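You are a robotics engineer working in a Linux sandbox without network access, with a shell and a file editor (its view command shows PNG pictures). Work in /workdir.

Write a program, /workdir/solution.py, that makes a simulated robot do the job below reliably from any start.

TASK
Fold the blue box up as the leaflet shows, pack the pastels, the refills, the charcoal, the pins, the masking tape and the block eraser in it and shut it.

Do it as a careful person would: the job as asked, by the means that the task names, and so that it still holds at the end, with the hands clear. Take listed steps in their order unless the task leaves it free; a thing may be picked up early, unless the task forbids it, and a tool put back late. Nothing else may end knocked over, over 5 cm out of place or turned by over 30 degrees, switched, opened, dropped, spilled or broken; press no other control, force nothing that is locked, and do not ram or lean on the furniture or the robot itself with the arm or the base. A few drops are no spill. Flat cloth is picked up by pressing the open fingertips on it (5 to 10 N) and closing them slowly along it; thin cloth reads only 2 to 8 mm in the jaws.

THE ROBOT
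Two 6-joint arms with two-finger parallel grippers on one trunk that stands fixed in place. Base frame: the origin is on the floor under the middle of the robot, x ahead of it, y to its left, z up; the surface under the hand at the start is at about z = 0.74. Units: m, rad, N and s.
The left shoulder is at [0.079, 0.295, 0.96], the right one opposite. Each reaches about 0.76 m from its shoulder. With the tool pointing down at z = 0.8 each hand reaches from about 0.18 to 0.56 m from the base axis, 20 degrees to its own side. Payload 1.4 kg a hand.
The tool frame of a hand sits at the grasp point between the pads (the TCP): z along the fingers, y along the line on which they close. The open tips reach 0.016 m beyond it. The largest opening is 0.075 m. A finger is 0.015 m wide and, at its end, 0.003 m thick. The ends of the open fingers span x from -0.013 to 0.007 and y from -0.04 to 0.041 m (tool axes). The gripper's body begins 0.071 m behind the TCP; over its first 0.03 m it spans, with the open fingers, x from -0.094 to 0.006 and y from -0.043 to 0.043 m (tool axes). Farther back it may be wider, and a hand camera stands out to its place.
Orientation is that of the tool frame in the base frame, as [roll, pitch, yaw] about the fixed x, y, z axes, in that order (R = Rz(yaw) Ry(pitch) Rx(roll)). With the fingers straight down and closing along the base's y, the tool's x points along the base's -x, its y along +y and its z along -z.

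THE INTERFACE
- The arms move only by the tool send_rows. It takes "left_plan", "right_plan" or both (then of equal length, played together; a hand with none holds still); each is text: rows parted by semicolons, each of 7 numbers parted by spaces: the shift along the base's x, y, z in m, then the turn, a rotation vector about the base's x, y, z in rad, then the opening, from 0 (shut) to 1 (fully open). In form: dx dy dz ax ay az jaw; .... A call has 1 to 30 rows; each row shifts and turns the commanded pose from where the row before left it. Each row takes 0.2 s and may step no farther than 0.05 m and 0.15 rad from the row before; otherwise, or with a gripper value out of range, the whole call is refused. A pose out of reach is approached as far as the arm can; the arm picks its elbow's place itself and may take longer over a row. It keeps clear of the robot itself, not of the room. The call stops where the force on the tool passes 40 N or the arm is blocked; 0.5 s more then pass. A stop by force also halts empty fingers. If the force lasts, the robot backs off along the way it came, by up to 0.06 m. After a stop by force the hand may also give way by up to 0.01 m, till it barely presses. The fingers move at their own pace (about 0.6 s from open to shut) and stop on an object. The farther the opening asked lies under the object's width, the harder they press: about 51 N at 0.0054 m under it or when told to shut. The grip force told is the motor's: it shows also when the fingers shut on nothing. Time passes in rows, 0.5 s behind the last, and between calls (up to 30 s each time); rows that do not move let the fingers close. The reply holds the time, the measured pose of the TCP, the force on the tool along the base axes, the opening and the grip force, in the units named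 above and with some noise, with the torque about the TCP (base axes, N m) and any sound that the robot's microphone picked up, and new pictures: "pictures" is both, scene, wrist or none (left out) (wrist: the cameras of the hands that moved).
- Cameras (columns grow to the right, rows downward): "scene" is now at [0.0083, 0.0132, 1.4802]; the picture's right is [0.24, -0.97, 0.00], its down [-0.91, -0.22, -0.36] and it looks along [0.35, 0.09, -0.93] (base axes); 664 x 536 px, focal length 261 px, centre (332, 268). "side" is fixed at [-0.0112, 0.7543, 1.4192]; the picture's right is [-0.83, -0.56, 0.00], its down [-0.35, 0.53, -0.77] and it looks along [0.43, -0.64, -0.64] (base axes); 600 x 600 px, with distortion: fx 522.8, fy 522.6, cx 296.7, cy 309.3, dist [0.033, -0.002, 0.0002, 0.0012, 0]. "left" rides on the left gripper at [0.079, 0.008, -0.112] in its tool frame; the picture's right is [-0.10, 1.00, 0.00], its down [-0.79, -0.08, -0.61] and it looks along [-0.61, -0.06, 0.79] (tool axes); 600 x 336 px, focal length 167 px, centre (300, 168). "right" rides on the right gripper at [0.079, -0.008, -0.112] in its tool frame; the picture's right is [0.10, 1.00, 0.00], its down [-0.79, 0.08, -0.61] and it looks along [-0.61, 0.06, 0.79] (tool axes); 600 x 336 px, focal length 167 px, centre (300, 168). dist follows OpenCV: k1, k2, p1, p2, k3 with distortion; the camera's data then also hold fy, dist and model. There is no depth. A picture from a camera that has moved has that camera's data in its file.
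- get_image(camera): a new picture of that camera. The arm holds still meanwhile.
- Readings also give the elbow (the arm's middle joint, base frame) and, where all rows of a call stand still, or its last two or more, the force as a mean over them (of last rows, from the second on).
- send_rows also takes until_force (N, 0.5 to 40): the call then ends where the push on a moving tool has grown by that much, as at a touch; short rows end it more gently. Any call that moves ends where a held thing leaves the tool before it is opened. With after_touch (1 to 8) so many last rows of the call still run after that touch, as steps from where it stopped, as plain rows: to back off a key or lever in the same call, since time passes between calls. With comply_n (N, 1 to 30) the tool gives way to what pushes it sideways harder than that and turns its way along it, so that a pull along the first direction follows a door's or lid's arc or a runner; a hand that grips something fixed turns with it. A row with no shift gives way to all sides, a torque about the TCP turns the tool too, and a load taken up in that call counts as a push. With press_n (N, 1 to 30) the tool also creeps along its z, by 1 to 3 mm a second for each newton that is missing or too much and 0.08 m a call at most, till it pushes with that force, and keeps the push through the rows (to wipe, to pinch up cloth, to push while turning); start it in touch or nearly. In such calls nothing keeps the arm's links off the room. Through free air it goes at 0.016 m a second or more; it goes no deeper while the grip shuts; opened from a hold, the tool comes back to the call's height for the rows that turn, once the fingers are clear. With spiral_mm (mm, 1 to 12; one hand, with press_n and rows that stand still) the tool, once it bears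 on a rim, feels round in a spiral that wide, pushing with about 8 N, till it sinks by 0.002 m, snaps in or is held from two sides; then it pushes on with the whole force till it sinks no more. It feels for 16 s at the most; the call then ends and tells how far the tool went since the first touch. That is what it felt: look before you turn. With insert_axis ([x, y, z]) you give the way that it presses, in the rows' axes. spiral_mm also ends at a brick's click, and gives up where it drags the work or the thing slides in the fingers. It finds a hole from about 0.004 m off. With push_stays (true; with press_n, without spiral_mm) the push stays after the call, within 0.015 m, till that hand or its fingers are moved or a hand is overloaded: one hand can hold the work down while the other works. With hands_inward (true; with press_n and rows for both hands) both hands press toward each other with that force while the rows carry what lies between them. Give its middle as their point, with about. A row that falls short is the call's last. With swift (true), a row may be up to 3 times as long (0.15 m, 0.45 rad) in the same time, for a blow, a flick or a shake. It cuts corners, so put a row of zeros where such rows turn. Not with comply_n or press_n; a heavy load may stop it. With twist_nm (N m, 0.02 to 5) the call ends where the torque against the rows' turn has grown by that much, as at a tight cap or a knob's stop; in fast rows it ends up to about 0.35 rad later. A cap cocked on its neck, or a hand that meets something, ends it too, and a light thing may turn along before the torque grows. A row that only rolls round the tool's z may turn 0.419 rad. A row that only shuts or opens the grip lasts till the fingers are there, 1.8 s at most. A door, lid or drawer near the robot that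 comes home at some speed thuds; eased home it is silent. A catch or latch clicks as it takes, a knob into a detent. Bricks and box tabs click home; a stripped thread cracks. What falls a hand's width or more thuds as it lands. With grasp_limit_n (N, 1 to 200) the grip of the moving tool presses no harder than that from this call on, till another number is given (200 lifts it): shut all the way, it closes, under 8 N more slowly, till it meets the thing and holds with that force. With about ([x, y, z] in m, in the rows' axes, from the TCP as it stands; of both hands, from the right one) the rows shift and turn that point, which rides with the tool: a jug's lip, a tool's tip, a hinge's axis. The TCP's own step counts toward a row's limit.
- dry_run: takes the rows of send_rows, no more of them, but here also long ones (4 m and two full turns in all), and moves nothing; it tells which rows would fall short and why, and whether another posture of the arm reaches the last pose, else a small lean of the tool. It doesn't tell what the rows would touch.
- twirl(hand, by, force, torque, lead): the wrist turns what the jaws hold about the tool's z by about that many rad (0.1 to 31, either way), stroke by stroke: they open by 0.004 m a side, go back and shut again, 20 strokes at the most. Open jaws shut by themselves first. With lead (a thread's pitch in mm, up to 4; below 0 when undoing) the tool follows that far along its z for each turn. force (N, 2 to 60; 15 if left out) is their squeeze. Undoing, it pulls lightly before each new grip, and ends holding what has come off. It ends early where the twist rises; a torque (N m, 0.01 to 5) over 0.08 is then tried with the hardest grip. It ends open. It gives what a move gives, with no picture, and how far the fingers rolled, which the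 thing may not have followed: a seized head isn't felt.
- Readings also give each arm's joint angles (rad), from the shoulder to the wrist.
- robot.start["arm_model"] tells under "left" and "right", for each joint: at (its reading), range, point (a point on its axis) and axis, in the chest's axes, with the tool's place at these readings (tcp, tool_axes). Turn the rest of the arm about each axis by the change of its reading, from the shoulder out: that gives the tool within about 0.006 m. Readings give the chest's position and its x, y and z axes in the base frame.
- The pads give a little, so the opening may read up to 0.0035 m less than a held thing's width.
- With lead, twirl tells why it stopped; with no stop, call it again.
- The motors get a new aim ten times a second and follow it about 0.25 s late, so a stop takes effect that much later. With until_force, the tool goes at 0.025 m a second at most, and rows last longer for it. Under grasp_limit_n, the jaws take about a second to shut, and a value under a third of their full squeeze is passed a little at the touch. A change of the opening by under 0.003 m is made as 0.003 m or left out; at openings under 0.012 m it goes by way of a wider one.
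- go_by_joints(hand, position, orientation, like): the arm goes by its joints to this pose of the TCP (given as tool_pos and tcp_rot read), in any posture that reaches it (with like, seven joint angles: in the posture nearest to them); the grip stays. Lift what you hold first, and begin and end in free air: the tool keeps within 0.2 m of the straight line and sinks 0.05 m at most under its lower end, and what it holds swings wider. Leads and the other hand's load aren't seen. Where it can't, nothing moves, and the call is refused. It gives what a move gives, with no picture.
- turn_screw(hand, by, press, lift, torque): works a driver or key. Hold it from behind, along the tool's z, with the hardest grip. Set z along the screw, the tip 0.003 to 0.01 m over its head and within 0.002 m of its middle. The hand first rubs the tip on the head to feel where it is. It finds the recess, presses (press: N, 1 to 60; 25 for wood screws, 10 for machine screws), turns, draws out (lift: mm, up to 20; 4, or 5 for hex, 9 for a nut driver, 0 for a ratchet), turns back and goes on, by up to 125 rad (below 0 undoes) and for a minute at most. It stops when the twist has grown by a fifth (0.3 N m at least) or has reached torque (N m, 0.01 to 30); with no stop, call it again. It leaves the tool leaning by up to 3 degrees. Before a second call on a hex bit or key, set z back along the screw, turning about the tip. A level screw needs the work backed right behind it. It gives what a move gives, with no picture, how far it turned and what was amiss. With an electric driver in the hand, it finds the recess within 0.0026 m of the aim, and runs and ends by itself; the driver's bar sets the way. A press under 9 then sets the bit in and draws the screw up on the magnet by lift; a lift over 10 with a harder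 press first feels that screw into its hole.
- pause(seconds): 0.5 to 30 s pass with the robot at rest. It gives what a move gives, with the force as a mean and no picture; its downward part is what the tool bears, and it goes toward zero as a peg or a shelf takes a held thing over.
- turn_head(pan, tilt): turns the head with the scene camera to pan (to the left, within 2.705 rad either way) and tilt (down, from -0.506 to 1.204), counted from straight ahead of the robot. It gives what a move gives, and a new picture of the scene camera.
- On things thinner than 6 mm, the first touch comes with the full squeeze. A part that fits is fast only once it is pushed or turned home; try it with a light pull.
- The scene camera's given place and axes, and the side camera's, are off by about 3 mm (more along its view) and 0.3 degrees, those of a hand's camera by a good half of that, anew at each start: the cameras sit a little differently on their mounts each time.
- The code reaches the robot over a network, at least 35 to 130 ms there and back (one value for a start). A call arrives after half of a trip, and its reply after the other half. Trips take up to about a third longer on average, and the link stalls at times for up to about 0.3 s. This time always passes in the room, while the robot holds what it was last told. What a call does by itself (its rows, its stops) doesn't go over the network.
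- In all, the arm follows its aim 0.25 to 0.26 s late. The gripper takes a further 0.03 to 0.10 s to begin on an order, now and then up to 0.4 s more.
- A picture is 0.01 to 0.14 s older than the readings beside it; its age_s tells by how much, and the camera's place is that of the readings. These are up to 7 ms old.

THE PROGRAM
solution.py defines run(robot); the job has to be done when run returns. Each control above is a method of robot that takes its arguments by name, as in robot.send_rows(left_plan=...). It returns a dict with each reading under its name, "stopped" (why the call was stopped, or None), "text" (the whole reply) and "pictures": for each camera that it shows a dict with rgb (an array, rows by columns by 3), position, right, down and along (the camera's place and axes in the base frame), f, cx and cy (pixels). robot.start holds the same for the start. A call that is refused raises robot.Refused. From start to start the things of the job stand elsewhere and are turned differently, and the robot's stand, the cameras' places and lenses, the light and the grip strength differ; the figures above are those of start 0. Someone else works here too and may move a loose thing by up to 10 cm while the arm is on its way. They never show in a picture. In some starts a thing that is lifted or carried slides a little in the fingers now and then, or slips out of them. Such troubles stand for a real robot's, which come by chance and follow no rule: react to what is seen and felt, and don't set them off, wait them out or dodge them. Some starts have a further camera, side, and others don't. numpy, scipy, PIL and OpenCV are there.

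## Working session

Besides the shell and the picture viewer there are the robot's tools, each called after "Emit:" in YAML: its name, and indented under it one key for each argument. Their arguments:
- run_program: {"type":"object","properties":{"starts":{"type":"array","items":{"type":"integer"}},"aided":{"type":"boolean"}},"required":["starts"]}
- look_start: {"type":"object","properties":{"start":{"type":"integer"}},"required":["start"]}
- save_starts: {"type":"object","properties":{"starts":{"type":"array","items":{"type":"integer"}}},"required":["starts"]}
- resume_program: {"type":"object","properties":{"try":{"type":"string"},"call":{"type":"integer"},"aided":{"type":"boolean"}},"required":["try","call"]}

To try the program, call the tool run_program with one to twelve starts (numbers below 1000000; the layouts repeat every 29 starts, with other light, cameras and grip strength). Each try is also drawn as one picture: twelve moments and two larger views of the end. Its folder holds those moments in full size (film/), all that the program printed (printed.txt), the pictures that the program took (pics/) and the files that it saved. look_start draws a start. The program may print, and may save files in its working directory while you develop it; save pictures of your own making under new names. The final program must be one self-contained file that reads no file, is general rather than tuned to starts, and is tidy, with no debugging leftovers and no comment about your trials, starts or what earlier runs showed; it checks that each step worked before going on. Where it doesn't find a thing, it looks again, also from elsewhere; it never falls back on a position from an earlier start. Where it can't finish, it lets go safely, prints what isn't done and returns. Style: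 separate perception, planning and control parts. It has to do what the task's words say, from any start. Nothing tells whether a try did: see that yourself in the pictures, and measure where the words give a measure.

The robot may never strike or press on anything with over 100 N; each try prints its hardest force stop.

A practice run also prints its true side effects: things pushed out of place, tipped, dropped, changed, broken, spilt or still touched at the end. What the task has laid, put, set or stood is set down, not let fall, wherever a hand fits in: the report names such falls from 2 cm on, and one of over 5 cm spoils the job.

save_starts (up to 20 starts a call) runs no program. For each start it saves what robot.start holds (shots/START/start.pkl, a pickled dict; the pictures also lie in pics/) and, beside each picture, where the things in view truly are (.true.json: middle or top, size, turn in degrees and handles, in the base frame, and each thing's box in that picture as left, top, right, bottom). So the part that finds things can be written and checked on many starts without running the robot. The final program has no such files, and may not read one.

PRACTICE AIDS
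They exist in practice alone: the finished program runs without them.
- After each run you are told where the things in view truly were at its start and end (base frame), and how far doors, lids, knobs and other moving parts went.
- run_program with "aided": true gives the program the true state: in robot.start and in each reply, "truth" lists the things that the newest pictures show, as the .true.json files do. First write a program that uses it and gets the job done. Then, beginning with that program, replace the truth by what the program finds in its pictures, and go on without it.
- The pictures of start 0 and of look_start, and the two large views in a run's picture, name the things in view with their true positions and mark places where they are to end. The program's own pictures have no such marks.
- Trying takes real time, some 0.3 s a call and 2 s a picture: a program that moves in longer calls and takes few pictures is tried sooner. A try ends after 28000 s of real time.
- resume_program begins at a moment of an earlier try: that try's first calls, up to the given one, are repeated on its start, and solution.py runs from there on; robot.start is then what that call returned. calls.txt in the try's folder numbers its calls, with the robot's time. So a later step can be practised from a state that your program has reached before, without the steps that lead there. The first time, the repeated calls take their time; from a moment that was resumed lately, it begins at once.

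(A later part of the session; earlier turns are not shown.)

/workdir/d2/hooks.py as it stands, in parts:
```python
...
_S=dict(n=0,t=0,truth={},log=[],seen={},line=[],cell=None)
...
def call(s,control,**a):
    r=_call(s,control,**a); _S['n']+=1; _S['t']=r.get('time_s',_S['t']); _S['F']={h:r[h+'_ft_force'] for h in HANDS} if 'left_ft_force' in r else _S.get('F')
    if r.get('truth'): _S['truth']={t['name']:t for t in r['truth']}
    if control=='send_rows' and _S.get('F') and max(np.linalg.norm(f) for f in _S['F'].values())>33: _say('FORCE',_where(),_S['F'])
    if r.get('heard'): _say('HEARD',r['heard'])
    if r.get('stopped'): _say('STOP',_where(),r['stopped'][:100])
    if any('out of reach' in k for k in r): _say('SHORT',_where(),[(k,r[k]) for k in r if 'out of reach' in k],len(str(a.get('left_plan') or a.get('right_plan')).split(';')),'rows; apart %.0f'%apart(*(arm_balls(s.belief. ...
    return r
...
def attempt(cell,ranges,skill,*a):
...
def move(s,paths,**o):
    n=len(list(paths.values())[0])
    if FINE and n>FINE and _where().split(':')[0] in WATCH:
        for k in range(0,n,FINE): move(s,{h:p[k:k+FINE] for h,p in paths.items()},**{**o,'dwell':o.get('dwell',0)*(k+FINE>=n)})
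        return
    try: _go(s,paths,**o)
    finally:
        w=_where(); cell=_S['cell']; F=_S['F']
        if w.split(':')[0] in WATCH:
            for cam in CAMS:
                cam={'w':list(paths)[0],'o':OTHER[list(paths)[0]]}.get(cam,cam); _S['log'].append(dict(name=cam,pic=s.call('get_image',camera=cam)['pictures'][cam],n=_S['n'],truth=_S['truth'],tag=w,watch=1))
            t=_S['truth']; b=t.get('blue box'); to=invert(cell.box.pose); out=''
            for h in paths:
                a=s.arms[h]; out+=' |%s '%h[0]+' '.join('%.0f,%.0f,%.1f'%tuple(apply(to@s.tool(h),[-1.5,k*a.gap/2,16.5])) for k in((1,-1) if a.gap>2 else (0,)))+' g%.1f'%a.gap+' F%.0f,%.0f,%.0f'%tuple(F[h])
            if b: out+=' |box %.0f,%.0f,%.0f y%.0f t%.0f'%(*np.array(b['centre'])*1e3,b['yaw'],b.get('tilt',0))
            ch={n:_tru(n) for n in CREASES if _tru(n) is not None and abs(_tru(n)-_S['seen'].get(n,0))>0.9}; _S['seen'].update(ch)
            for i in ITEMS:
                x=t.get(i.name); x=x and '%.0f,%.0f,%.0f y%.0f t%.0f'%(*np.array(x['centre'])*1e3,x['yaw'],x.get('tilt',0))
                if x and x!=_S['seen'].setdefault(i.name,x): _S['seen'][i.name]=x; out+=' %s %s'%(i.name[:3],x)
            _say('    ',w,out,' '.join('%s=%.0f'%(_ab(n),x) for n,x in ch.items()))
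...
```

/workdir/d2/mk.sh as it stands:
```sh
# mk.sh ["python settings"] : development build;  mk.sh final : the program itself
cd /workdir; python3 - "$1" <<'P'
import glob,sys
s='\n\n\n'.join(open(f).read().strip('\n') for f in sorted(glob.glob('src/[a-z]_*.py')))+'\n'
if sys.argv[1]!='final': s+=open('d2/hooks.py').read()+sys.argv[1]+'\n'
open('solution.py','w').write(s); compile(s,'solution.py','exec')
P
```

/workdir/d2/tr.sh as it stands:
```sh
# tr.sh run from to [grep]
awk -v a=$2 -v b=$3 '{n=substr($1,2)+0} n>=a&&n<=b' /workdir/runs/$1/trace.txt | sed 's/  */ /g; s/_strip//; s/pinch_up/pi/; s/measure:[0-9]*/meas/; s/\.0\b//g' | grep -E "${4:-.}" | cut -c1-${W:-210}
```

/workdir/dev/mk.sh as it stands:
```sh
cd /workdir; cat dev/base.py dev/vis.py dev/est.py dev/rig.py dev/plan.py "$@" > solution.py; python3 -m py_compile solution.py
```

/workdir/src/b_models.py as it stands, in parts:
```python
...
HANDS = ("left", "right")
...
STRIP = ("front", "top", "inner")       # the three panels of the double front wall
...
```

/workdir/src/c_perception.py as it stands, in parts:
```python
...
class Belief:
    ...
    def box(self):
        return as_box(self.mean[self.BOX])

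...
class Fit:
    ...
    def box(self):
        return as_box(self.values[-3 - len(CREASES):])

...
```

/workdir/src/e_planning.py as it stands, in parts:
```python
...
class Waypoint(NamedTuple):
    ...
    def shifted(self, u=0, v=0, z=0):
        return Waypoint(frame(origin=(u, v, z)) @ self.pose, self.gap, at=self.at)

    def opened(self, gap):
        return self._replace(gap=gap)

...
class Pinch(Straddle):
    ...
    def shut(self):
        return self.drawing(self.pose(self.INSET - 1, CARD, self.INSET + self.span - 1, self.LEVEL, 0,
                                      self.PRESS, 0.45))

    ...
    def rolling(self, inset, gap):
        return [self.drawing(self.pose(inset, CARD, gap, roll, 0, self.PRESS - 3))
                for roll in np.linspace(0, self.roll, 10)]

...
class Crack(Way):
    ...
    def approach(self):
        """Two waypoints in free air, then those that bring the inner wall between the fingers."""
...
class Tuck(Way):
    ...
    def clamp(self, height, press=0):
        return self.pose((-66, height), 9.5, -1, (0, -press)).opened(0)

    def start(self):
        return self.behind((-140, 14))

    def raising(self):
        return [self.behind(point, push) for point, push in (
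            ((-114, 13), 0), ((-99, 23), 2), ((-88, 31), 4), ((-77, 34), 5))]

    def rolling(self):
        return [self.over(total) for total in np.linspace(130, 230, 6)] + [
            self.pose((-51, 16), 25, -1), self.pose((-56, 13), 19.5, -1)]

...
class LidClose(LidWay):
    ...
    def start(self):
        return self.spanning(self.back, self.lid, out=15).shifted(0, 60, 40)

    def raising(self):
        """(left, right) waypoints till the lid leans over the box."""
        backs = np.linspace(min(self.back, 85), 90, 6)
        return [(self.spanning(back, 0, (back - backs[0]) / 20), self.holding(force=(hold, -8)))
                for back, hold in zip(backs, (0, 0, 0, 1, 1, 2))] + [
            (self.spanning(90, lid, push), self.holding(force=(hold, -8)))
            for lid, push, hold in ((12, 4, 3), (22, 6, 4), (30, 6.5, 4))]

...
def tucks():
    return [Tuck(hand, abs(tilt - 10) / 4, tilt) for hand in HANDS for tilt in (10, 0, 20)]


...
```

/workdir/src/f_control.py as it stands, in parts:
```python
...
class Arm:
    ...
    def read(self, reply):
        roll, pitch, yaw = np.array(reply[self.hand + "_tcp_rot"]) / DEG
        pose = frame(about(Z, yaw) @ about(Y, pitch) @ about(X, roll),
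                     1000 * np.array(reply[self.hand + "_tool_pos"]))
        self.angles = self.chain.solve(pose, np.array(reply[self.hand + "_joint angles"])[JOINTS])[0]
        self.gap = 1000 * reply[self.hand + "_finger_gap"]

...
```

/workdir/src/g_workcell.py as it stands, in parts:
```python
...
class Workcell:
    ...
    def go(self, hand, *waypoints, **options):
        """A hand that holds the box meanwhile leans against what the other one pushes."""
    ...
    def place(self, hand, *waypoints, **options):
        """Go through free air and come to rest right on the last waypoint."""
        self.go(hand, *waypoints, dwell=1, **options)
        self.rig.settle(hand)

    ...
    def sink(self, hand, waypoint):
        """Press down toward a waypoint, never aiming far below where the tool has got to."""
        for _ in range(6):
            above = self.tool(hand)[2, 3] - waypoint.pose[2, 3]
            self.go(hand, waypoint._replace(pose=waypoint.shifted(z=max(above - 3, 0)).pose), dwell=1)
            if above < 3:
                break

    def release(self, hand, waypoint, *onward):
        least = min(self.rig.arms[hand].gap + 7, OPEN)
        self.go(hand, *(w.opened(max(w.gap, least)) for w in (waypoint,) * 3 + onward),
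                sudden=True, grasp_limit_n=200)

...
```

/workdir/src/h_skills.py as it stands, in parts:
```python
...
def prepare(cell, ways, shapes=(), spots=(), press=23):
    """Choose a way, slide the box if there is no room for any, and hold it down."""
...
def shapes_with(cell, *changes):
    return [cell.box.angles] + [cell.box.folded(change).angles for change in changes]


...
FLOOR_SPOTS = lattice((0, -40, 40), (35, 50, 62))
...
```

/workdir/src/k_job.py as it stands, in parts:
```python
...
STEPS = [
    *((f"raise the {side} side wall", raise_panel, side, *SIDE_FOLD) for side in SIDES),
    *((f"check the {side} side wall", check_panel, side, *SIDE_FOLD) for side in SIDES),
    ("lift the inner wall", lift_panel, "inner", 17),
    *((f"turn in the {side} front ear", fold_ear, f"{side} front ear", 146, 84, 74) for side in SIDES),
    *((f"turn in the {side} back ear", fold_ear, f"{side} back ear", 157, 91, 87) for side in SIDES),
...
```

```bash
cd /workdir; for r in 129 130 133 108 109 110 111 112; do echo == $r; W=150 bash d2/tr.sh 102_start$r 0 2000 'Tuck|HEARD|=> .*(tuck|press_home \(-69)|tuck.*STOP|STOP tuck'; done; bash d2/mk.sh "RESUME=('102_start112',234); UNTIL=9; WATCH=('tuck_strip',); CAMS=('w',); STEPS[9]=('x',lambda c:attempt(c,dict(zip(STRIP, [(0, 90, 15), (9, 99, 30), (8, 98, 18)])),tuck_strip))"; python3 -c "import solution" && echo ok
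```

```text
== 129
#309 Tuck room 20 hand=right cost=2 tilt=20 hold 0,35 
#369 => @309 tuck () box 391,-111,17 (err -7.1,-2.7,0.8) fro=59/50 top=1/63 inn=97/43 !far=78/85
#395 Tuck room 20 hand=right cost=2 tilt=20 hold 0,35 
#422 HEARD click, click
#423 STOP tuck:2636 stopped in row 2 (right hand): the force on the tool passed its limit at 40 N (the readings are from
#432 => @395 tuck () box 398,-109,16 (err -6,-0.1,0.3) fro=88/89 top=107/81 inn=38/98 !nfe=80/90 !ffe=82/90
#444 => @432 press_home (-69, 60, 24) box 400,-108,17 (err -3.8,0.9,0.6) fro=90/89 !nfe=81/90 !ffe=83/90
== 130
#277 Tuck room 20 hand=right cost=0 tilt=10 hold 0,35 
#331 => @277 tuck () box 386,-1,-0 (err -1.2,3.5,0.5) fro=56/51 top=19/50 inn=85/57
#365 Tuck room 13 hand=right cost=0 tilt=10 hold 0,62 
#412 => @365 tuck () box 449,-48,8 (err -3,0.5,0.6) fro=58/52 top=9/50 inn=102/63
#465 Tuck room 20 hand=right cost=0 tilt=10 hold 0,50 -> 385,-30,0 by WallGrip
#474 Tuck room 20 hand=right cost=0 tilt=10 hold 0,50 
#484 STOP tuck:2629 stopped in row 16 (right hand): the force on the tool passed its limit at 45 N (the readings are fro
#490 => @465 tuck () box 389,-25,-0 (err -4.9,1.2,0.7) fro=56/51 top=9/36 inn=79/55
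#524 Tuck room 13 hand=right cost=0 tilt=10 hold 0,62 
#547 HEARD click, click
#559 => @524 tuck () box 447,-47,8 (err -5.3,1.9,0.6) fro=89/90 top=84/80 inn=16/98 !nea=84/89 !nfe=82/90 !ffe=83/90
#571 => @559 press_home (-69, 60, 24) box 449,-46,8 (err -3.2,3.2,0.7) fro=89/89 !nfe=79/90 !ffe=84/90
== 133
#228 Tuck room 20 hand=right cost=0 tilt=10 hold 0,50 
#283 => @228 tuck () box 342,-59,-0 (err -3.2,1.6,0.6) fro=57/51 top=17/57 inn=94/55
#308 Tuck room 20 hand=right cost=0 tilt=10 hold 0,50 
#332 HEARD click, click
#343 => @308 tuck () box 345,-60,-0 (err -2.6,2.8,0.5) fro=88/90 top=81/80 inn=86/99 !ffe=80/90
#355 => @343 press_home (-69, 60, 24) box 345,-61,-0 (err -3.1,2.1,0.8) fro=90/89 !ffe=83/90
== 108
#357 Tuck room 20 hand=right cost=0 tilt=10 hold 0,35 
#373 HEARD click, click
#382 => @357 tuck () box 355,-37,24 (err -2.8,0.5,-0.1) fro=88/90 top=80/79 inn=13/100 !nea=83/89 !nfe=84/90 !ffe=78/90
#392 => @382 press_home (-69, 60, 24) box 356,-36,25 (err -2.4,1.9,0.8) fro=90/89 !nfe=82/90 !ffe=79/90
== 109
#269 Tuck room 20 hand=right cost=0 tilt=10 hold 0,35 
#328 => @269 tuck () box 377,-43,-1 (err -1.4,0,-0.4) fro=53/51 top=34/53 inn=70/51
#357 Tuck room 20 hand=right cost=0 tilt=10 hold 0,35 
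#368 STOP tuck:2629 stopped in row 17 (right hand): the held thing left the tool; the commanded pose is now the measured
#377 => @357 tuck () box 387,-62,0 (err 1.7,0.9,0.1) fro=58/51 top=-3/56 inn=102/45
#404 Tuck room 20 hand=right cost=0 tilt=10 hold 0,35 
#456 => @404 tuck () box 391,-66,1 (err -1,1.3,0.1) fro=57/52 top=6/38 inn=99/69
#482 Tuck room 20 hand=right cost=0 tilt=10 hold 0,35 
#504 HEARD click, click
#515 => @482 tuck () box 395,-67,1 (err -0.2,1.6,0.4) fro=89/90 top=97/79 inn=86/100 !nfe=83/90 !ffe=82/90
#527 => @515 press_home (-69, 60, 24) box 396,-68,1 (err 0.6,1,0.4) fro=90/89 !nfe=83/90 !ffe=84/90
== 110
#233 Tuck room 20 hand=right cost=0 tilt=10 hold 0,50 
#284 => @233 tuck () box 378,-76,15 (err 3.6,3.7,0.4) fro=56/51 top=20/57 inn=93/57
#310 Tuck room 20 hand=right cost=0 tilt=10 hold 0,50 
#367 => @310 tuck () box 380,-81,16 (err 1.2,2.1,0.7) fro=54/52 top=19/55 inn=93/58
#394 Tuck room 20 hand=right cost=0 tilt=10 hold 0,50 
#441 => @394 tuck () box 383,-83,16 (err 2.2,1.4,0) fro=55/51 top=22/55 inn=98/57
#472 Tuck room 18 hand=right cost=0 tilt=10 hold 0,50 
#526 => @472 tuck () box 385,-85,16 (err -0.6,0.8,0.5) fro=55/52 top=34/57 inn=77/56
#550 Tuck room 20 hand=right cost=2 tilt=20 hold 0,50 
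#600 => @550 tuck () box 388,-85,16 (err -0.5,2.5,0.3) fro=51/51 top=89/60 inn=13/50
#626 Tuck room 20 hand=right cost=2 tilt=20 hold 0,50 
#651 HEARD click, click
#652 STOP tuck:2636 stopped in row 2 (right hand): the force on the tool passed its limit at 43 N (the readings are from
#669 => @626 tuck () box 394,-90,16 (err 3.5,-0.2,0.3) fro=93/90 top=114/80 inn=42/99 !nfe=84/90 !ffe=80/90
#680 => @669 press_home (-69, 60, 24) box 393,-88,16 (err 2.5,2.5,-0.2) fro=89/89 !nfe=84/90 !ffe=81/90
== 111
#328 Tuck room 20 hand=right cost=0 tilt=10 hold 0,50 
#354 HEARD click, click
#364 => @328 tuck () box 433,-108,-0 (err -3.1,-0.4,-0.1) fro=91/90 top=47/79 inn=61/100 !nfe=84/90
#374 => @364 press_home (-69, 60, 24) box 435,-107,-0 (err 0.2,0.8,-0.3) fro=91/89
== 112
#234 Tuck room 20 hand=right cost=0 tilt=10 hold 0,50 
#288 => @234 tuck () box 388,-99,-8 (err 5,-0.6,-0.1) fro=56/52 top=12/55 inn=98/56
#314 Tuck room 20 hand=right cost=0 tilt=10 hold 0,50 
#372 => @314 tuck () box 389,-103,-8 (err 2.5,-2.3,-0.2) fro=56/52 top=17/54 inn=93/57
#398 Tuck room 20 hand=right cost=0 tilt=10 hold 0,50 
#415 HEARD click, click
#433 => @398 tuck () box 391,-104,-8 (err 0.7,-3.2,0.6) fro=89/90 top=69/79 inn=86/100 !nfe=84/90 !ffe=80/90
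#445 => @433 press_home (-69, 60, 24) box 392,-104,-8 (err 2.3,-3.3,0.8) fro=89/89 !ffe=83/90
ok
```

Emit:
resume_program:
  try: "102_start112"
  call: 234
  aided: true

```text
start 112: the program ran to its end; ended at 598 s after 90 calls; force stops 0; side effects: none; picture: runs/103_start112/film.png
truly, at the start (base frame, m): blue box middle [0.453, -0.115, 0.741], turned -3.0 degrees; pastels middle [0.511, 0.247, 0.753], turned -99.0 degrees; blue box inside top [0.453, -0.114, 0.743], turned -3.0 degrees; refills middle [0.317, -0.465, 0.753], turned -101.0 degrees; charcoal middle [0.594, 0.228, 0.753], turned -109.0 degrees; pins middle [0.4, -0.487, 0.753], turned -111.0 degrees; masking tape middle [0.677, 0.209, 0.754], turned -100.0 degrees; block eraser middle [0.482, -0.508, 0.753], turned -102.0 degrees; cork pad middle [0.4, -0.487, 0.742], turned -105.0 degrees; blue box lid flap middle [0.466, 0.163, 0.741], turned to 0.0 degrees (shut 90.0, open 0.0); blue box left lid wing middle [0.352, 0.082, 0.741], turned to 0.0 degrees (shut 90.0, open 0.0); felt pad middle [0.594, 0.228, 0.742], turned -103.0 degrees; blue box left front ear middle [0.329, -0.21, 0.741], turned to -0.0 degrees (shut 90.0, open 0.0); blue box inner wall middle [0.447, -0.266, 0.741], turned to 0.0 degrees (shut 90.0, open 0.0); blue box lid middle [0.462, 0.075, 0.741], turned to 0.0 degrees (shut 90.0, open 0.0); blue box wall top middle [0.448, -0.24, 0.741], turned to -0.0 degrees (shut 90.0, open 0.0)
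truly, at the end (base frame, m): blue box middle [0.383, -0.098, 0.741], turned -8.0 degrees; pastels middle [0.511, 0.247, 0.753], turned -99.0 degrees; blue box inside top [0.384, -0.096, 0.743], turned -8.0 degrees; refills middle [0.317, -0.465, 0.753], turned -101.0 degrees; charcoal middle [0.594, 0.228, 0.753], turned -109.0 degrees; pins middle [0.4, -0.487, 0.753], turned -111.0 degrees; masking tape middle [0.677, 0.209, 0.754], turned -100.0 degrees; block eraser middle [0.482, -0.508, 0.753], turned -102.0 degrees; cork pad middle [0.4, -0.487, 0.742], turned -105.0 degrees; blue box wall top middle [0.368, -0.199, 0.782], turned to 54.6 degrees (shut 90.0, open 0.0); blue box inner wall middle [0.372, -0.176, 0.792], turned to 56.1 degrees (shut 90.0, open 0.0); blue box left front ear middle [0.304, -0.16, 0.767], turned to 84.2 degrees (shut 90.0, open 0.0); blue box front wall middle [0.37, -0.186, 0.76], turned to 51.7 degrees (shut 90.0, open 0.0); blue box right front ear middle [0.442, -0.181, 0.768], turned to 83.9 degrees (shut 90.0, open 0.0); blue box lid flap middle [0.425, 0.177, 0.742], turned to 0.1 degrees (shut 90.0, open 0.0); blue box left lid wing middle [0.303, 0.11, 0.742], turned to 0.2 degrees (shut 90.0, open 0.0)
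truly, parts that move: blue box lid flap turns from 90 (shut) to 0 (open) degrees: 0 at the start, 0 to 0.2 on the way, 0.1 at the end; blue box left lid wing turns from 90 (shut) to 0 (open) degrees: 0 at the start, 0 to 0.3 on the way, 0.2 at the end; blue box left front ear turns from 90 (shut) to 0 (open) degrees: -0 at the start, -25.4 to 146 on the way, 84.2 at the end; blue box inner wall turns from 90 (shut) to 0 (open) degrees: 0 at the start, 0 to 110.9 on the way, 56.1 at the end; blue box lid turns from 90 (shut) to 0 (open) degrees: 0 at the start, -0.3 to 1 on the way, -0.2 at the end; blue box wall top turns from 90 (shut) to 0 (open) degrees: -0 at the start, -6.6 to 98 on the way, 54.6 at the end; blue box front wall turns from 90 (shut) to 0 (open) degrees: -0 at the start, -0.2 to 90.6 on the way, 51.7 at the end; blue box left side turns from 90 (shut) to 0 (open) degrees: 0 at the start, 0 to 147.3 on the way, 85.2 at the end
| 9@234 tu:55/52,18/55,93/56 | END@323 t=598 cpu=3
```

```bash
cd /workdir; W=200 bash d2/tr.sh 103_start112 234 330 '.' | sed 's/|box.*t0//; s/|l [-0-9,. ]*g[0-9.]* F[-0-9,]*//'
```

```text
#234 STEP 9 x
#234 Tuck room 20 hand=right cost=0 tilt=10 hold 0,50 
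#237 see prepare:2512 l 164/178 box 386,-100,-8 (err 2.8,-2.3,-0.3) !inn=71/29 
#239 touch prepare:2512 l -0.9 -> -0.2 mount [0.3 0.1 0.4] F 11
#242 see tuck:2626 r 79/80 box 386,-98,-8 (err 2.6,0.4,-0.4) !top=13/54 !inn=70/29 
#244 tuck:2627 |r -7,-98,76.7 4,-138,14.5 g75 F-1,-2,2   fro=41 top=54 inn=29 nfe=84 nbe=90 ffe=84 fbe=89
#246 tuck:2628 |r -7,-36,93.5 3,-78,32.2 g75 F2,-7,-4   fro=87 top=50 inn=33 nfe=92 ffe=97
#248 tuck:2629 |r -2,-58,20 -2,-78,20.5 g19.3 F0,-2,15   fro=90 top=86 inn=75 nfe=91 ffe=91
#250 tuck:2630 |r -2,-68,20.6 -2,-76,20.7 g8.4 F-1,-2,10   top=69 inn=111 nfe=90
#252 tuck:2634 |r -2,-63,28.3 -2,-77,28.3 g14.3 F2,0,-8  |box 383,-98,745 y-9 t3 fro=89 top=75 inn=95 bac=3 ffe=90
#254 tuck:2635 |r -2,-63,29.1 -2,-77,29.1 g13.4 F3,1,-1  |box 383,-98,745 y-9 t3 top=74 inn=97
#256 tuck:2635 |r -2,-63,29.1 -2,-77,29.1 g13.4 F2,2,-1  |box 383,-98,745 y-9 t3 
#258 tuck:2636 |r -2,-65,21.5 -2,-79,21.6 g13.7 F1,0,1   top=73 inn=98 bac=0
#260 tuck:2636 |r -2,-66,19.2 -2,-80,19.3 g13.7 F1,-0,20   
#262 tuck:2636 |r -2,-65,16.9 -2,-79,17.1 g14 F-1,-1,21   fro=90 top=72 inn=100 nfe=91 ffe=91
#264 tuck:2634 |r -3,-59,29 -3,-81,29.2 g21.3 F1,2,-6   fro=88 inn=83 nfe=89 ffe=89
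#266 tuck:2635 |r -4,-66,29.9 -4,-78,30 g12.3 F2,0,-4   fro=90 inn=99 nfe=91 ffe=91
#268 tuck:2635 |r -4,-66,29.9 -4,-78,30 g12.3 F1,0,-5   
#270 tuck:2636 |r -5,-67,27 -5,-79,27.2 g12 F-2,-1,24   inn=100
#272 tuck:2636 |r -7,-68,24.2 -7,-80,24.5 g11.8 F-2,-1,28   
#274 tuck:2636 |r -8,-69,22.4 -8,-81,22.8 g12 F-2,-1,29   
#276 tuck:2636 |r -9,-69,21.4 -9,-81,21.7 g12 F-0,0,31   top=71
#278 tuck:2636 |r -9,-69,20.3 -9,-81,20.6 g12 F-1,-0,31   
#280 tuck:2636 |r -8,-69,19.7 -8,-81,20 g12 F-1,-0,32   inn=101
#282 tuck:2634 |r -4,-60,28.9 -4,-79,29 g19 F0,1,-6   fro=88 top=73 inn=86 nfe=90 ffe=90
#284 tuck:2635 |r -5,-65,30 -5,-79,30.2 g14 F6,2,0  |box 383,-98,742 y-9 t1 top=76 inn=93
#286 tuck:2635 |r -5,-65,30 -5,-79,30.2 g14 F6,3,0  |box 383,-98,742 y-9 t1 
#288 tuck:2636 |r -5,-66,27 -5,-80,27.3 g14 F2,1,11   
#290 tuck:2636 |r -5,-66,24.6 -5,-80,24.8 g14.3 F-3,-0,16   
#292 tuck:2636 |r -5,-66,23.1 -5,-80,23.4 g14.6 F-1,1,18   
#294 tuck:2636 |r -5,-65,21.7 -5,-80,22 g14.8 F-2,-0,20   
#296 tuck:2636 |r -5,-65,21.1 -5,-80,21.3 g14.8 F-0,-0,20   
#298 tuck:2636 |r -5,-65,20.3 -5,-80,20.5 g14.8 F-1,0,20   
#300 tuck:2634 |r -4,-58,31.3 -4,-81,31.5 g22.4 F-0,-1,-1   top=72 inn=78
#302 tuck:2635 |r -4,-65,31.7 -4,-78,31.9 g12.9 F-1,-0,0   fro=90 top=74 inn=95 nfe=91 ffe=91
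#304 tuck:2635 |r -4,-65,31.7 -4,-78,31.8 g12.9 F-2,-0,-0   
#306 tuck:2636 |r -5,-67,29.7 -5,-79,29.9 g12.6 F0,-1,17   
#308 tuck:2636 |r -5,-66,26.9 -5,-79,27.1 g13.2 F-1,0,24   
#310 tuck:2636 |r -6,-65,24.7 -6,-78,24.9 g13.4 F-1,0,26   top=73 inn=96
#312 tuck:2636 |r -7,-66,22.5 -7,-80,22.8 g13.7 F-1,-0,26   
#314 tuck:2636 |r -8,-66,21 -8,-80,21.2 g13.7 F-0,-0,27   
#316 tuck:2636 |r -8,-67,19.4 -8,-80,19.7 g13.7 F-0,-0,28   
#318 tuck:2637 |r -1,-50,87.9 -1,-87,88 g36.7 F0,-0,-2   fro=52 top=55 inn=56 nfe=84 ffe=84
#323 see meas r 194/204 box 389,-98,-8 (err 6,0.1,-0.1) fro=55/52 top=18/55 inn=93/56 s0.92 s0.92 s0.88
#323 => @234 tuck () box 389,-98,-8 (err 6,0.1,-0.1) fro=55/52 top=18/55 inn=93/56
```

```bash
cd /workdir; python3 - <<'P'
h=open('d2/hooks.py').read()
h=h.replace("if 'left_ft_force' in r else _S.get('F')\n","if 'left_ft_force' in r else _S.get('F')\n    if 'left_grip_force' in r: _S['G']={h:r[h+'_grip_force'] for h in HANDS}\n")
h=h.replace("+' g%.1f'%a.gap+","+' g%.1f G%.0f'%(a.gap,_S['G'][h])+")
open('d2/hooks.py','w').write(h)
P
cat > tmp/x1.py <<'P'
def tuck_strip(cell):
    shapes = shapes_with(cell, *(dict(zip(STRIP, (90, angle, angle))) for angle in (45, 90)))
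    way = prepare(cell, tucks(), shapes, FLOOR_SPOTS, 18)
    hand = way.hand
    cell.rig.clicks = 0
    cell.approach(hand, way.start().shifted(0, -10, 50))
    cell.place(hand, way.start())
    cell.go(hand, *way.raising(), step=12)
    cell.go(hand, *way.rolling(), step=12, dwell=2)
    for grip in (15, 18):
        if cell.rig.clicks < 2:
            cell.shut(hand, way.clamp(12), grip)
            cell.go(hand, way.clamp(22, -0.7*grip), step=3, dwell=2)
            cell.go(hand, way.clamp(23, -1.2*grip), step=3, dwell=2)
            cell.sink(hand, way.clamp(12, 1.4 * grip + 2))
            cell.release(hand, way.clamp(14))
    cell.release(hand, way.clamp(18).opened(37), way.clamp(86).opened(37))
RESUME=('102_start112',234); UNTIL=9; WATCH=('tuck_strip',); CAMS=(); STEPS[9]=('x',lambda c:attempt(c,dict(zip(STRIP, [(0, 90, 15), (9, 99, 30), (8, 98, 18)])),tuck_strip))
P
bash d2/mk.sh "$(cat tmp/x1.py)"; python3 -c "import solution" && echo ok
```

```text
ok
```

Emit:
resume_program:
  try: "102_start112"
  call: 234
  aided: true

```text
start 112: the program ran to its end; ended at 593 s after 45 calls; force stops 0; side effects: none; picture: runs/104_start112/film.png
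truly, at the start (base frame, m): blue box middle [0.453, -0.115, 0.741], turned -3.0 degrees; pastels middle [0.511, 0.247, 0.753], turned -99.0 degrees; blue box inside top [0.453, -0.114, 0.743], turned -3.0 degrees; refills middle [0.317, -0.465, 0.753], turned -101.0 degrees; charcoal middle [0.594, 0.228, 0.753], turned -109.0 degrees; pins middle [0.4, -0.487, 0.753], turned -111.0 degrees; masking tape middle [0.677, 0.209, 0.754], turned -100.0 degrees; block eraser middle [0.482, -0.508, 0.753], turned -102.0 degrees; cork pad middle [0.4, -0.487, 0.742], turned -105.0 degrees; blue box lid flap middle [0.466, 0.163, 0.741], turned to 0.0 degrees (shut 90.0, open 0.0); blue box left lid wing middle [0.352, 0.082, 0.741], turned to 0.0 degrees (shut 90.0, open 0.0); felt pad middle [0.594, 0.228, 0.742], turned -103.0 degrees; blue box left front ear middle [0.329, -0.21, 0.741], turned to -0.0 degrees (shut 90.0, open 0.0); blue box inner wall middle [0.447, -0.266, 0.741], turned to 0.0 degrees (shut 90.0, open 0.0); blue box lid middle [0.462, 0.075, 0.741], turned to 0.0 degrees (shut 90.0, open 0.0); blue box wall top middle [0.448, -0.24, 0.741], turned to -0.0 degrees (shut 90.0, open 0.0)
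truly, at the end (base frame, m): blue box middle [0.382, -0.099, 0.741], turned -9.0 degrees; pastels middle [0.511, 0.247, 0.753], turned -99.0 degrees; blue box inside top [0.383, -0.097, 0.743], turned -9.0 degrees; refills middle [0.317, -0.465, 0.753], turned -101.0 degrees; charcoal middle [0.594, 0.228, 0.753], turned -109.0 degrees; pins middle [0.4, -0.487, 0.753], turned -111.0 degrees; masking tape middle [0.677, 0.209, 0.754], turned -100.0 degrees; block eraser middle [0.482, -0.508, 0.753], turned -102.0 degrees; cork pad middle [0.4, -0.487, 0.742], turned -105.0 degrees; blue box wall top middle [0.371, -0.169, 0.789], turned to 80.2 degrees (shut 90.0, open 0.0); blue box left front ear middle [0.304, -0.158, 0.766], turned to 89.6 degrees (shut 90.0, open 0.0); blue box front wall middle [0.371, -0.172, 0.765], turned to 89.5 degrees (shut 90.0, open 0.0); blue box inner wall middle [0.372, -0.165, 0.767], turned to 98.8 degrees (shut 90.0, open 0.0); blue box right front ear middle [0.438, -0.18, 0.766], turned to 89.6 degrees (shut 90.0, open 0.0); blue box lid flap middle [0.426, 0.176, 0.742], turned to 0.1 degrees (shut 90.0, open 0.0); blue box left side middle [0.287, -0.084, 0.765], turned to 88.8 degrees (shut 90.0, open 0.0)
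truly, parts that move: blue box lid flap turns from 90 (shut) to 0 (open) degrees: 0 at the start, 0 to 0.1 on the way, 0.1 at the end; blue box left lid wing turns from 90 (shut) to 0 (open) degrees: 0 at the start, 0 to 0.2 on the way, 0.2 at the end; blue box left front ear turns from 90 (shut) to 0 (open) degrees: -0 at the start, -0 to 92.4 on the way, 89.6 at the end; blue box inner wall turns from 90 (shut) to 0 (open) degrees: 0 at the start, 0 to 112 on the way, 98.8 at the end; blue box lid turns from 90 (shut) to 0 (open) degrees: 0 at the start, -0.2 to 0 on the way, -0.2 at the end; blue box wall top turns from 90 (shut) to 0 (open) degrees: -0 at the start, -0 to 86.4 on the way, 80.2 at the end; blue box front wall turns from 90 (shut) to 0 (open) degrees: 40.6 at the start, 40.6 to 90.5 on the way, 89.5 at the end; blue box right front ear turns from 90 (shut) to 0 (open) degrees: 83.8 at the start, 83.8 to 97.4 on the way, 89.6 at the end
| 9@234 tu:90,102/80,7/99 | END@278 t=593 cpu=4
```

```bash
cd /workdir; cat > d2/t2.sh <<'P'
# t2.sh run from to [grep]: trace without the holder
r=$(ls runs | grep "^$1" | head -1); W=200 bash d2/tr.sh $r $2 $3 "${4:-.}" | sed 's/|box.*t0//; s/|l [-0-9,. ]*g[0-9.]* G[-0-9]* F[-0-9,]*//'
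P
bash d2/t2.sh 104 243 330
```

```text
#243 tuck:3096 |r -7,-97,77.2 4,-138,15 g75 G0 F-0,-0,2   fro=41 top=54 inn=29 nfe=84 nbe=90 ffe=84 fbe=89
#244 tuck:3096 |r -6,-99,77.4 4,-139,15.4 g75 G0 F1,1,-1  
#245 tuck:3097 |r -7,-36,93.6 4,-77,32 g75 G1 F3,-6,-3   fro=87 top=50 inn=33 nfe=92 ffe=97
#246 tuck:3098 |r -1,-58,19 -1,-78,19.4 g19.3 G6 F-4,-1,14   fro=90 top=86 inn=75 nfe=90 ffe=90
#247 tuck:3101 |r -1,-60,19.6 -1,-79,19.7 g18.5 G11 F2,1,12   top=84 inn=78
#248 tuck:3101 |r -1,-60,19.8 -1,-79,19.8 g18.5 G10 F-0,-1,10   
#249 tuck:3102 |r -0,-61,28.3 -0,-77,28.3 g16 G12 F-0,-0,-5  |box 383,-98,745 y-8 t3 fro=89 top=81 inn=85 bac=3
#250 tuck:3103 |r -1,-60,31.4 -1,-76,31.3 g15.7 G10 F0,-1,-8  |box 383,-98,746 y-8 t4 inn=86 bac=4
#251 tuck:3104 |r -2,-63,23.9 -2,-79,24 g16 G12 F2,1,2  |box 383,-98,743 y-8 t1 bac=1
#252 tuck:3104 |r -1,-64,19.8 -1,-80,20 g16.2 G12 F1,1,22   top=80 bac=0
#253 tuck:3104 |r -2,-65,17.6 -3,-81,17.8 g16.5 G14 F-0,-1,26   
#254 tuck:3104 |r -3,-65,16 -3,-82,16.3 g16.5 G15 F-1,0,26   inn=88
#255 tuck:3104 |r -4,-65,14.4 -4,-82,14.6 g16.5 G14 F0,-1,28   top=79
#256 tuck:3104 |r -4,-65,13.9 -4,-82,14.1 g16.5 G14 F-0,-1,26   inn=89
#257 tuck:3105 |r -2,-57,16.3 -2,-81,16.1 g23.8 G1 F1,2,-5   inn=80
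#258 tuck:3101 |r -3,-62,15.3 -3,-79,15.4 g17.1 G14 F3,2,7   fro=90 top=77 inn=90
#259 tuck:3101 |r -3,-62,15.3 -3,-78,15.4 g16 G15 F4,1,5   top=75 inn=94
#260 tuck:3101 |r -3,-63,15.3 -3,-78,15.4 g15.1 G15 F4,1,6   top=73 inn=97
#261 tuck:3101 |r -3,-64,15.4 -3,-78,15.5 g14 G14 F4,1,5   top=72 inn=100
#262 tuck:3101 |r -3,-65,15.3 -3,-77,15.4 g12.3 G12 F-2,-2,6   top=70 inn=104
#263 tuck:3101 |r -3,-68,15.2 -3,-78,15.3 g9.5 G25 F-2,-0,7   fro=90 top=69 inn=110
#264 tuck:3102 |r -3,-66,26.2 -3,-75,26.3 g9.2 G23 F2,1,-12  |box 383,-98,746 y-8 t4 bac=4
#265 tuck:3103 |r -3,-66,30.3 -3,-76,30.5 g9.5 G26 F1,2,-15  |box 383,-98,748 y-9 t5 inn=112 bac=5
#266 tuck:3104 |r -4,-72,20.2 -4,-81,20.5 g9 G22 F1,2,0  |box 382,-99,744 y-9 t2 top=72 inn=108 bac=2
#267 tuck:3104 |r -5,-72,14 -5,-81,14.2 g9 G22 F-2,0,20   top=74 inn=107 bac=0
#268 tuck:3104 |r -6,-72,11.6 -6,-81,11.9 g9 G22 F-3,0,27   top=78 inn=102
#269 HEARD click, click
#269 tuck:3105 |r -4,-66,15.7 -4,-82,16.1 g16 G0 F1,-0,-3   fro=90 top=80 inn=99
#270 tuck:3106 |r 1,-52,87.6 1,-89,87.9 g37 G0 F-0,0,-2   
#275 see meas r 137/155 box 382,-102,-9 (err -0.1,-2.6,-0.2) fro=84/90 top=80/80 inn=56/99 !ffe=81/90 s0.60 s0.50 s0.00
#278 see meas r+l 268/295 box 385,-101,-9 (err 3,-1.6,0.2) fro=90/90 top=102/80 inn=7/99 !ffe=80/90 s0.87 s0.81 s0.25
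#278 => @234 tuck () box 385,-101,-9 (err 3,-1.6,0.2) fro=90/90 top=102/80 inn=7/99 !ffe=80/90
```

```bash
cd /workdir; cat > tmp/x1.py <<'P'
def tuck_strip(cell):
    shapes = shapes_with(cell, *(dict(zip(STRIP, (90, angle, angle))) for angle in (45, 90)))
    way = prepare(cell, tucks(), shapes, FLOOR_SPOTS, 18)
    hand = way.hand
    cell.rig.clicks = 0
    cell.approach(hand, way.start().shifted(0, -10, 50))
    cell.place(hand, way.start())
    cell.go(hand, *way.raising(), step=12)
    cell.go(hand, *way.rolling(), step=12, dwell=2)
    gap=cell.shut(hand, way.clamp(18), 200)
    for less in (1.0, 4.5):
        cell.go(hand, way.clamp(20).opened(gap-less), sudden=True, dwell=4)
        cell.go(hand, way.clamp(20).opened(gap-less), sudden=True, dwell=4)
        cell.go(hand, way.clamp(26).opened(gap-less), dwell=1)
        cell.sink(hand, way.clamp(10, 18).opened(gap-less))
    cell.release(hand, way.clamp(18).opened(37), way.clamp(86).opened(37))
RESUME=('102_start112',234); UNTIL=9; WATCH=('tuck_strip',); CAMS=(); STEPS[9]=('x',lambda c:attempt(c,dict(zip(STRIP, [(0, 90, 15), (9, 99, 30), (8, 98, 18)])),tuck_strip))
P
bash d2/mk.sh "$(cat tmp/x1.py)"; python3 -c "import solution" && echo ok
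```

```text
ok
```

Emit:
resume_program:
  try: "102_start112"
  call: 234
  aided: true

```text
start 112: the program ran to its end; ended at 586 s after 41 calls; force stops 0; side effects: none; picture: runs/105_start112/film.png
truly, at the start (base frame, m): blue box middle [0.453, -0.115, 0.741], turned -3.0 degrees; pastels middle [0.511, 0.247, 0.753], turned -99.0 degrees; blue box inside top [0.453, -0.114, 0.743], turned -3.0 degrees; refills middle [0.317, -0.465, 0.753], turned -101.0 degrees; charcoal middle [0.594, 0.228, 0.753], turned -109.0 degrees; pins middle [0.4, -0.487, 0.753], turned -111.0 degrees; masking tape middle [0.677, 0.209, 0.754], turned -100.0 degrees; block eraser middle [0.482, -0.508, 0.753], turned -102.0 degrees; cork pad middle [0.4, -0.487, 0.742], turned -105.0 degrees; blue box lid flap middle [0.466, 0.163, 0.741], turned to 0.0 degrees (shut 90.0, open 0.0); blue box left lid wing middle [0.352, 0.082, 0.741], turned to 0.0 degrees (shut 90.0, open 0.0); felt pad middle [0.594, 0.228, 0.742], turned -103.0 degrees; blue box left front ear middle [0.329, -0.21, 0.741], turned to -0.0 degrees (shut 90.0, open 0.0); blue box inner wall middle [0.447, -0.266, 0.741], turned to 0.0 degrees (shut 90.0, open 0.0); blue box lid middle [0.462, 0.075, 0.741], turned to 0.0 degrees (shut 90.0, open 0.0); blue box wall top middle [0.448, -0.24, 0.741], turned to -0.0 degrees (shut 90.0, open 0.0)
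truly, at the end (base frame, m): blue box middle [0.383, -0.098, 0.741], turned -9.0 degrees; pastels middle [0.511, 0.247, 0.753], turned -99.0 degrees; blue box inside top [0.383, -0.097, 0.743], turned -9.0 degrees; refills middle [0.317, -0.465, 0.753], turned -101.0 degrees; charcoal middle [0.594, 0.228, 0.753], turned -109.0 degrees; pins middle [0.4, -0.487, 0.753], turned -111.0 degrees; masking tape middle [0.677, 0.209, 0.754], turned -100.0 degrees; block eraser middle [0.482, -0.508, 0.753], turned -102.0 degrees; cork pad middle [0.4, -0.487, 0.742], turned -105.0 degrees; blue box wall top middle [0.372, -0.169, 0.789], turned to 78.7 degrees (shut 90.0, open 0.0); blue box left front ear middle [0.305, -0.158, 0.766], turned to 89.6 degrees (shut 90.0, open 0.0); blue box front wall middle [0.372, -0.172, 0.765], turned to 89.5 degrees (shut 90.0, open 0.0); blue box inner wall middle [0.373, -0.165, 0.767], turned to 100.3 degrees (shut 90.0, open 0.0); blue box right front ear middle [0.439, -0.179, 0.766], turned to 89.6 degrees (shut 90.0, open 0.0); blue box lid flap middle [0.425, 0.177, 0.742], turned to 0.1 degrees (shut 90.0, open 0.0); blue box left lid wing middle [0.304, 0.109, 0.742], turned to 0.2 degrees (shut 90.0, open 0.0)
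truly, parts that move: blue box lid flap turns from 90 (shut) to 0 (open) degrees: 0 at the start, 0 to 0.1 on the way, 0.1 at the end; blue box left lid wing turns from 90 (shut) to 0 (open) degrees: 0 at the start, 0 to 0.2 on the way, 0.2 at the end; blue box left front ear turns from 90 (shut) to 0 (open) degrees: -0 at the start, -0 to 90.2 on the way, 89.6 at the end; blue box inner wall turns from 90 (shut) to 0 (open) degrees: 0 at the start, 0 to 111.2 on the way, 100.3 at the end; blue box lid turns from 90 (shut) to 0 (open) degrees: 0 at the start, -0.2 to 0 on the way, -0.2 at the end; blue box wall top turns from 90 (shut) to 0 (open) degrees: -0 at the start, -0 to 87.6 on the way, 78.7 at the end; blue box front wall turns from 90 (shut) to 0 (open) degrees: 40.6 at the start, 40.6 to 90.4 on the way, 89.5 at the end; blue box right front ear turns from 90 (shut) to 0 (open) degrees: 83.8 at the start, 83.8 to 95.6 on the way, 89.6 at the end
| 9@234 tu:89,100/79,88/100 | END@274 t=586 cpu=4
```

```bash
cd /workdir; bash d2/t2.sh 105 246 330
```

```text
#246 tuck:3098 |r -1,-57,20.4 -1,-76,20.7 g19.3 G6 F0,-1,13   fro=90 top=88 inn=73 ffe=90
#247 tuck:3099 |r -1,-66,22.6 -1,-75,22.7 g8.4 G52 F8,-1,-2   top=69 inn=111
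#248 tuck:3101 |r -0,-66,23.4 -0,-75,23.5 g9 G13 F7,2,-6   
#249 tuck:3102 |r -0,-66,23.4 -0,-75,23.5 g9 G14 F6,2,-6   
#250 tuck:3103 |r -0,-66,28 -0,-75,28 g9 G14 F5,4,-9  |box 383,-98,744 y-9 t2 bac=2
#251 tuck:3104 |r -0,-67,21.6 -0,-76,21.7 g9 G14 F-4,-2,5   top=72 inn=108 bac=0
#252 HEARD click, click
#252 tuck:3104 |r -1,-67,19.7 -1,-77,19.9 g9.2 G14 F0,0,19   top=80 inn=100
#253 tuck:3104 |r -1,-68,19.1 -1,-77,19.2 g9.2 G15 F-2,-1,21   
#254 tuck:3104 |r -1,-68,18.7 -1,-77,18.8 g9.2 G15 F-1,-0,22   
#255 tuck:3104 |r -1,-68,17.8 -1,-77,18 g9.2 G15 F1,0,20   
#256 tuck:3104 |r -1,-67,16.8 -1,-77,17 g9.5 G15 F0,1,22   
#257 tuck:3101 |r -1,-67,21.1 -1,-76,21.2 g8.7 G31 F0,-0,-8  |box 383,-98,743 y-9 t1 
#258 tuck:3102 |r -1,-67,21.3 -1,-76,21.4 g8.7 G31 F2,0,-7  |box 383,-98,743 y-9 t1 
#259 tuck:3103 |r -1,-67,25.8 -1,-76,25.9 g9 G32 F4,2,-11  |box 383,-98,744 y-9 t2 top=79 inn=102 bac=2
#260 tuck:3104 |r -1,-68,18.3 -1,-77,18.4 g8.7 G32 F-5,-1,2   bac=0
#261 tuck:3104 |r -1,-69,17 -1,-77,17.2 g8.7 G32 F-3,-0,22   
#262 tuck:3104 |r -1,-69,16.8 -1,-77,16.9 g8.7 G32 F-2,-1,26   
#263 tuck:3104 |r -1,-68,16.9 -1,-77,17 g8.7 G32 F-1,-0,24   
#264 tuck:3104 |r -1,-68,16.9 -1,-77,17 g8.7 G32 F-2,-2,23   
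#265 tuck:3104 |r -1,-68,16.9 -1,-77,17 g8.7 G32 F-1,-0,23   
#266 tuck:3105 |r 0,-53,88.8 0,-89,89 g36.7 G0 F0,1,-2   inn=100
#271 see meas r 154/185 box 385,-100,-8 (err 1.7,-2,0.6) fro=91/90 top=97/79 inn=32/100 !ffe=81/90 s0.82 s0.25 s0.00
#274 see meas r+l 340/362 box 385,-100,-8 (err 2.3,-2.4,0.5) fro=89/90 top=100/79 inn=88/100 !ffe=79/90 s0.96 s0.94 s0.75
#274 => @234 tuck () box 385,-100,-8 (err 2.3,-2.4,0.5) fro=89/90 top=100/79 inn=88/100 !ffe=79/90
```

```bash
cd /workdir; grep -h FORCE runs/102_*/trace.txt | cut -c1-150 | awk '{print $3}' | sort | uniq -c; grep -h "FORCE pinch" runs/102_*/trace.txt | cut -c1-120 | head -30; sed -n '2537,2546p' runs/102_start108/solution.py 2>/dev/null; ls runs/102_start108; W=330 bash d2/tr.sh 102_start108 270 330 'SHORT|Crack|TROUB|=>'; W=330 bash d2/tr.sh 102_start111 628 666 'SHORT|Lid|TROUB|=>'
```

```text
      1 pinch_up:2529
      1 tuck_strip:2629
     10 tuck_strip:2636
#89 FORCE pinch_up:2529 {'left': [1.8, -0.1, 0.1], 'right': [-6.7, -3.3, 32.7]}
    elif name == "flap":
        spots = lattice((0, -35, 35), (150, 100, 180))
    else:
        spots = lattice((0, -40, 40), (140, 100, 240, 50))
    way = prepare(cell, sweeps(name, cell.box.angles[name], peak),
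                  shapes_with(cell, {name: 90}, {name: peak}), spots)
    hand = way.hand
    cell.approach(hand, way.above())
    cell.place(hand, way.beside(14, 3))
    cell.go(hand, way.beside(8, 0), way.at_angle(way.angle), dwell=1)
calls.txt
film
film.png
log.pkl
pics
printed.txt
sag.pkl
solution.py
states.pkl
trace.txt
#270 => @259 pi ('inner',) box 381,8,-22 (err -3.1,3.1,0.1) inn=18/21
#270 Crack room 7 hand=right cost=0 tilt=0 hold 0,62 -> 365,-30,24 by WallGrip
#279 Crack room 7 hand=right cost=0 tilt=0 hold 0,62 
#297 SHORT crack:2604 [('left hand out of reach, approached as far as the arm can', "row 2 (row 2: the arm would meet the robot's body; short by 0.006 m and 0.017 rad)")] 6 rows; apart 72 [[0.87, 0.54, 2.314, -0.315, 1.917, 0.427], [0.449, 0.756, 1.506, 0.897, 1.489, 0.022]]
#297 TROUBLE Trouble row 2 (row 2: the arm would meet the robot's body; short by 0.006 m and 0.017 ra
#300 SHORT let_go:2313 [('left hand out of reach, approached as far as the arm can', "row 6 (row 6: the arm would meet the robot's body; short by 0.004 m and 0 rad)")] 8 rows; apart 297 [[0.91, 0.393, 2.39, -0.243, 1.935, 0.463], [-0.554, 0.051, 1.683, 1.437, 1.568, -0.578]]
#301 SHORT let_go:2313 [('left hand out of reach, approached as far as the arm can', "row 4 (row 4: the arm would meet the robot's body; short by 0.018 m and 0 rad)")] 8 rows; apart 297 [[0.914, 0.392, 2.392, -0.235, 1.941, 0.468], [-0.553, 0.05, 1.684, 1.437, 1.568, -0.577]]
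#302 SHORT let_go:2313 [('left hand out of reach, approached as far as the arm can', "row 4 (row 4: the arm would meet the robot's body; short by 0.012 m and 0.017 rad)")] 9 rows; apart 298 [[0.911, 0.393, 2.397, -0.24, 1.939, 0.467], [-0.554, 0.05, 1.684, 1.437, 1.568, -0.578]]
#303 SHORT let_go:2313 [('left hand out of reach, approached as far as the arm can', "row 4 (row 4: the arm would meet the robot's body; short by 0.017 m and 0.017 rad)")] 10 rows; apart 298 [[0.91, 0.394, 2.397, -0.239, 1.939, 0.468], [-0.554, 0.05, 1.684, 1.437, 1.568, -0.578]]
#309 => @270 crack () box 354,-32,26 (err -0.7,6.4,2) fro=46/36 top=1/-0 inn=43/27 !ffe=78/84
#309 Crack room 2 hand=right cost=0 tilt=0 hold 0,62 
#319 TROUBLE Trouble the inner wall is not between the fingers
#325 => @309 crack () box 353,-37,24 (err -3.8,2.2,-0) fro=34/36 top=1/-2 inn=22/22
#325 Crack room 2 hand=right cost=0 tilt=0 hold 0,62 
#628 => @626 <lambda> () box 368,-63,-0 (err -2.1,3.3,-0) fw=89/88
#630 LidLift room 20 hand=left cost=0 tilt=25 
#643 SHORT lift_lid:2665 [('left hand out of reach, approached as far as the arm can', "row 1 (row 1: the arm can't take that pose from this posture; short by 0 m and 0.052 rad)")] 5 rows; apart 220 [[0.366, 0.103, 2.272, 0.371, 1.624, 0.41], [0.419, 0.675, 1.748, 0.763, 1.558, 0.366]]
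#643 TROUBLE Trouble row 1 (row 1: the arm can't take that pose from this posture; short by 0 m and
#649 => @630 lift_lid () box 366,-69,1 (err -3.2,2.4,0.5) bac=12/13
#649 LidPush room 20 hand=left cost=0 tilt=25 
#666 => @649 push_lid_up () box 366,-68,1 (err -3.4,3.5,0.2) bac=38/38
#666 LidClose room 20 hand=left cost=0 tilt=0 
```

```bash
cd /workdir; W=200 bash d2/tr.sh 102_start130 692 730 '.' ; W=200 bash d2/tr.sh 102_start130 410 524 'Crack|Tuck|STOP|=>|FORCE'
```

```text
#692 see meas l 246/256 box 465,-75,4 (err -1.4,3.3,0.1) fw=93/92 s1.00
#692 => @665 sweep_over ('far wing', 152, 5) box 465,-75,4 (err -1.4,3.3,0.1) fw=93/92
#692 STEP 13 pack the pastels
#695 item s pastels 644,410,745 y94 true 650,409,744 y94 t0
#695 item s refills 377,-248,745 y-92 true 379,-250,745 y-91 t0
#695 item s charcoal 559,412,745 y82 true 565,409,745 y84 t0
#695 item s pins 461,-255,745 y0 true 464,-258,744 y-101 t0
#695 item s masking tape 474,411,745 y0 true 480,410,745 y93 t0
#695 item s block eraser 545,-263,745 y-94 true 549,-266,745 y-92 t0
#695 Stow room 20 hand=left cost=10 turn=0 tilt=10 grasp 0 t10 r-18 s22 
#697 item l pastels 645,409,745 y94 true 650,409,744 y94 t0
#701 item l pastels 645,409,745 y94 true 650,409,744 y94 t0
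#705 STOP fetch:2735 stopped in row 3 (left hand): the held thing left the tool; the commanded pose is now the measured o
#705 TROUBLE Slipped stopped in row 3 (left hand): the held thing left the tool; the commanded pose i
#710 item s pastels 648,410,745 y92 true 655,409,744 y91 t0
#710 Stow room 20 hand=left cost=10 turn=0 tilt=10 grasp 180 t0 r18 s22 
#712 item l pastels 653,413,745 y90 true 655,409,744 y91 t0
#722 see stow:2759 l 393/403 box 463,-77,4 (err -3.3,0.6,0.2) !top=92/82 !nfe=77/90 
#727 see stow:2766 l 369/399 box 463,-77,4 (err -2.8,1.1,0.3) !top=92/82 !nfe=77/90 
#727 item l pastels 420,-55,742 y4 in -41,25 y-0 true 422,-57,742 y-176 t0
#727 => @710 stow pastels +5-1 y0
#727 STEP 14 pack the refills
#730 Stow room 20 hand=right cost=1 turn=0 tilt=10 grasp 0 t0 r0 s22 
#412 => @365 tuck () box 449,-48,8 (err -3,0.5,0.6) fro=58/52 top=9/50 inn=102/63
#412 Crack room 10 hand=right cost=0 tilt=0 hold 0,62 
#428 STOP crack:2597 stopped in row 18 (right hand): the held thing left the tool; the commanded pose is now the measured
#432 STOP crack:2610 stopped in row 10 (right hand): the force on the tool passed its limit at 48 N (the readings are fro
#438 => @412 crack () box 451,-50,8 (err -2.4,3.5,0.9) fro=44/46 top=11/35 inn=43/16
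#438 Crack room 10 hand=right cost=0 tilt=0 hold 0,62 
#453 STOP crack:2599 stopped in row 2 (right hand): the held thing left the tool; the commanded pose is now the measured 
#465 => @438 crack () box 453,-52,7 (err -1.2,1.6,0.5) fro=54/50 top=21/47 inn=36/15
#465 Tuck room 20 hand=right cost=0 tilt=10 hold 0,50 -> 385,-30,0 by WallGrip
#474 Tuck room 20 hand=right cost=0 tilt=10 hold 0,50 
#484 STOP tuck:2629 stopped in row 16 (right hand): the force on the tool passed its limit at 45 N (the readings are fro
#490 => @465 tuck () box 389,-25,-0 (err -4.9,1.2,0.7) fro=56/51 top=9/36 inn=79/55
#490 Crack room 11 hand=right cost=0 tilt=0 hold 0,62 -> 445,-45,8 by WallGrip
#500 Crack room 10 hand=right cost=0 tilt=0 hold 0,62 
#514 STOP crack:2599 stopped in row 3 (right hand): the held thing left the tool; the commanded pose is now the measured 
#524 => @490 crack () box 451,-48,8 (err -1,2.4,1) fro=41/41 top=59/52 inn=16/23
#524 Tuck room 13 hand=right cost=0 tilt=10 hold 0,62 
```

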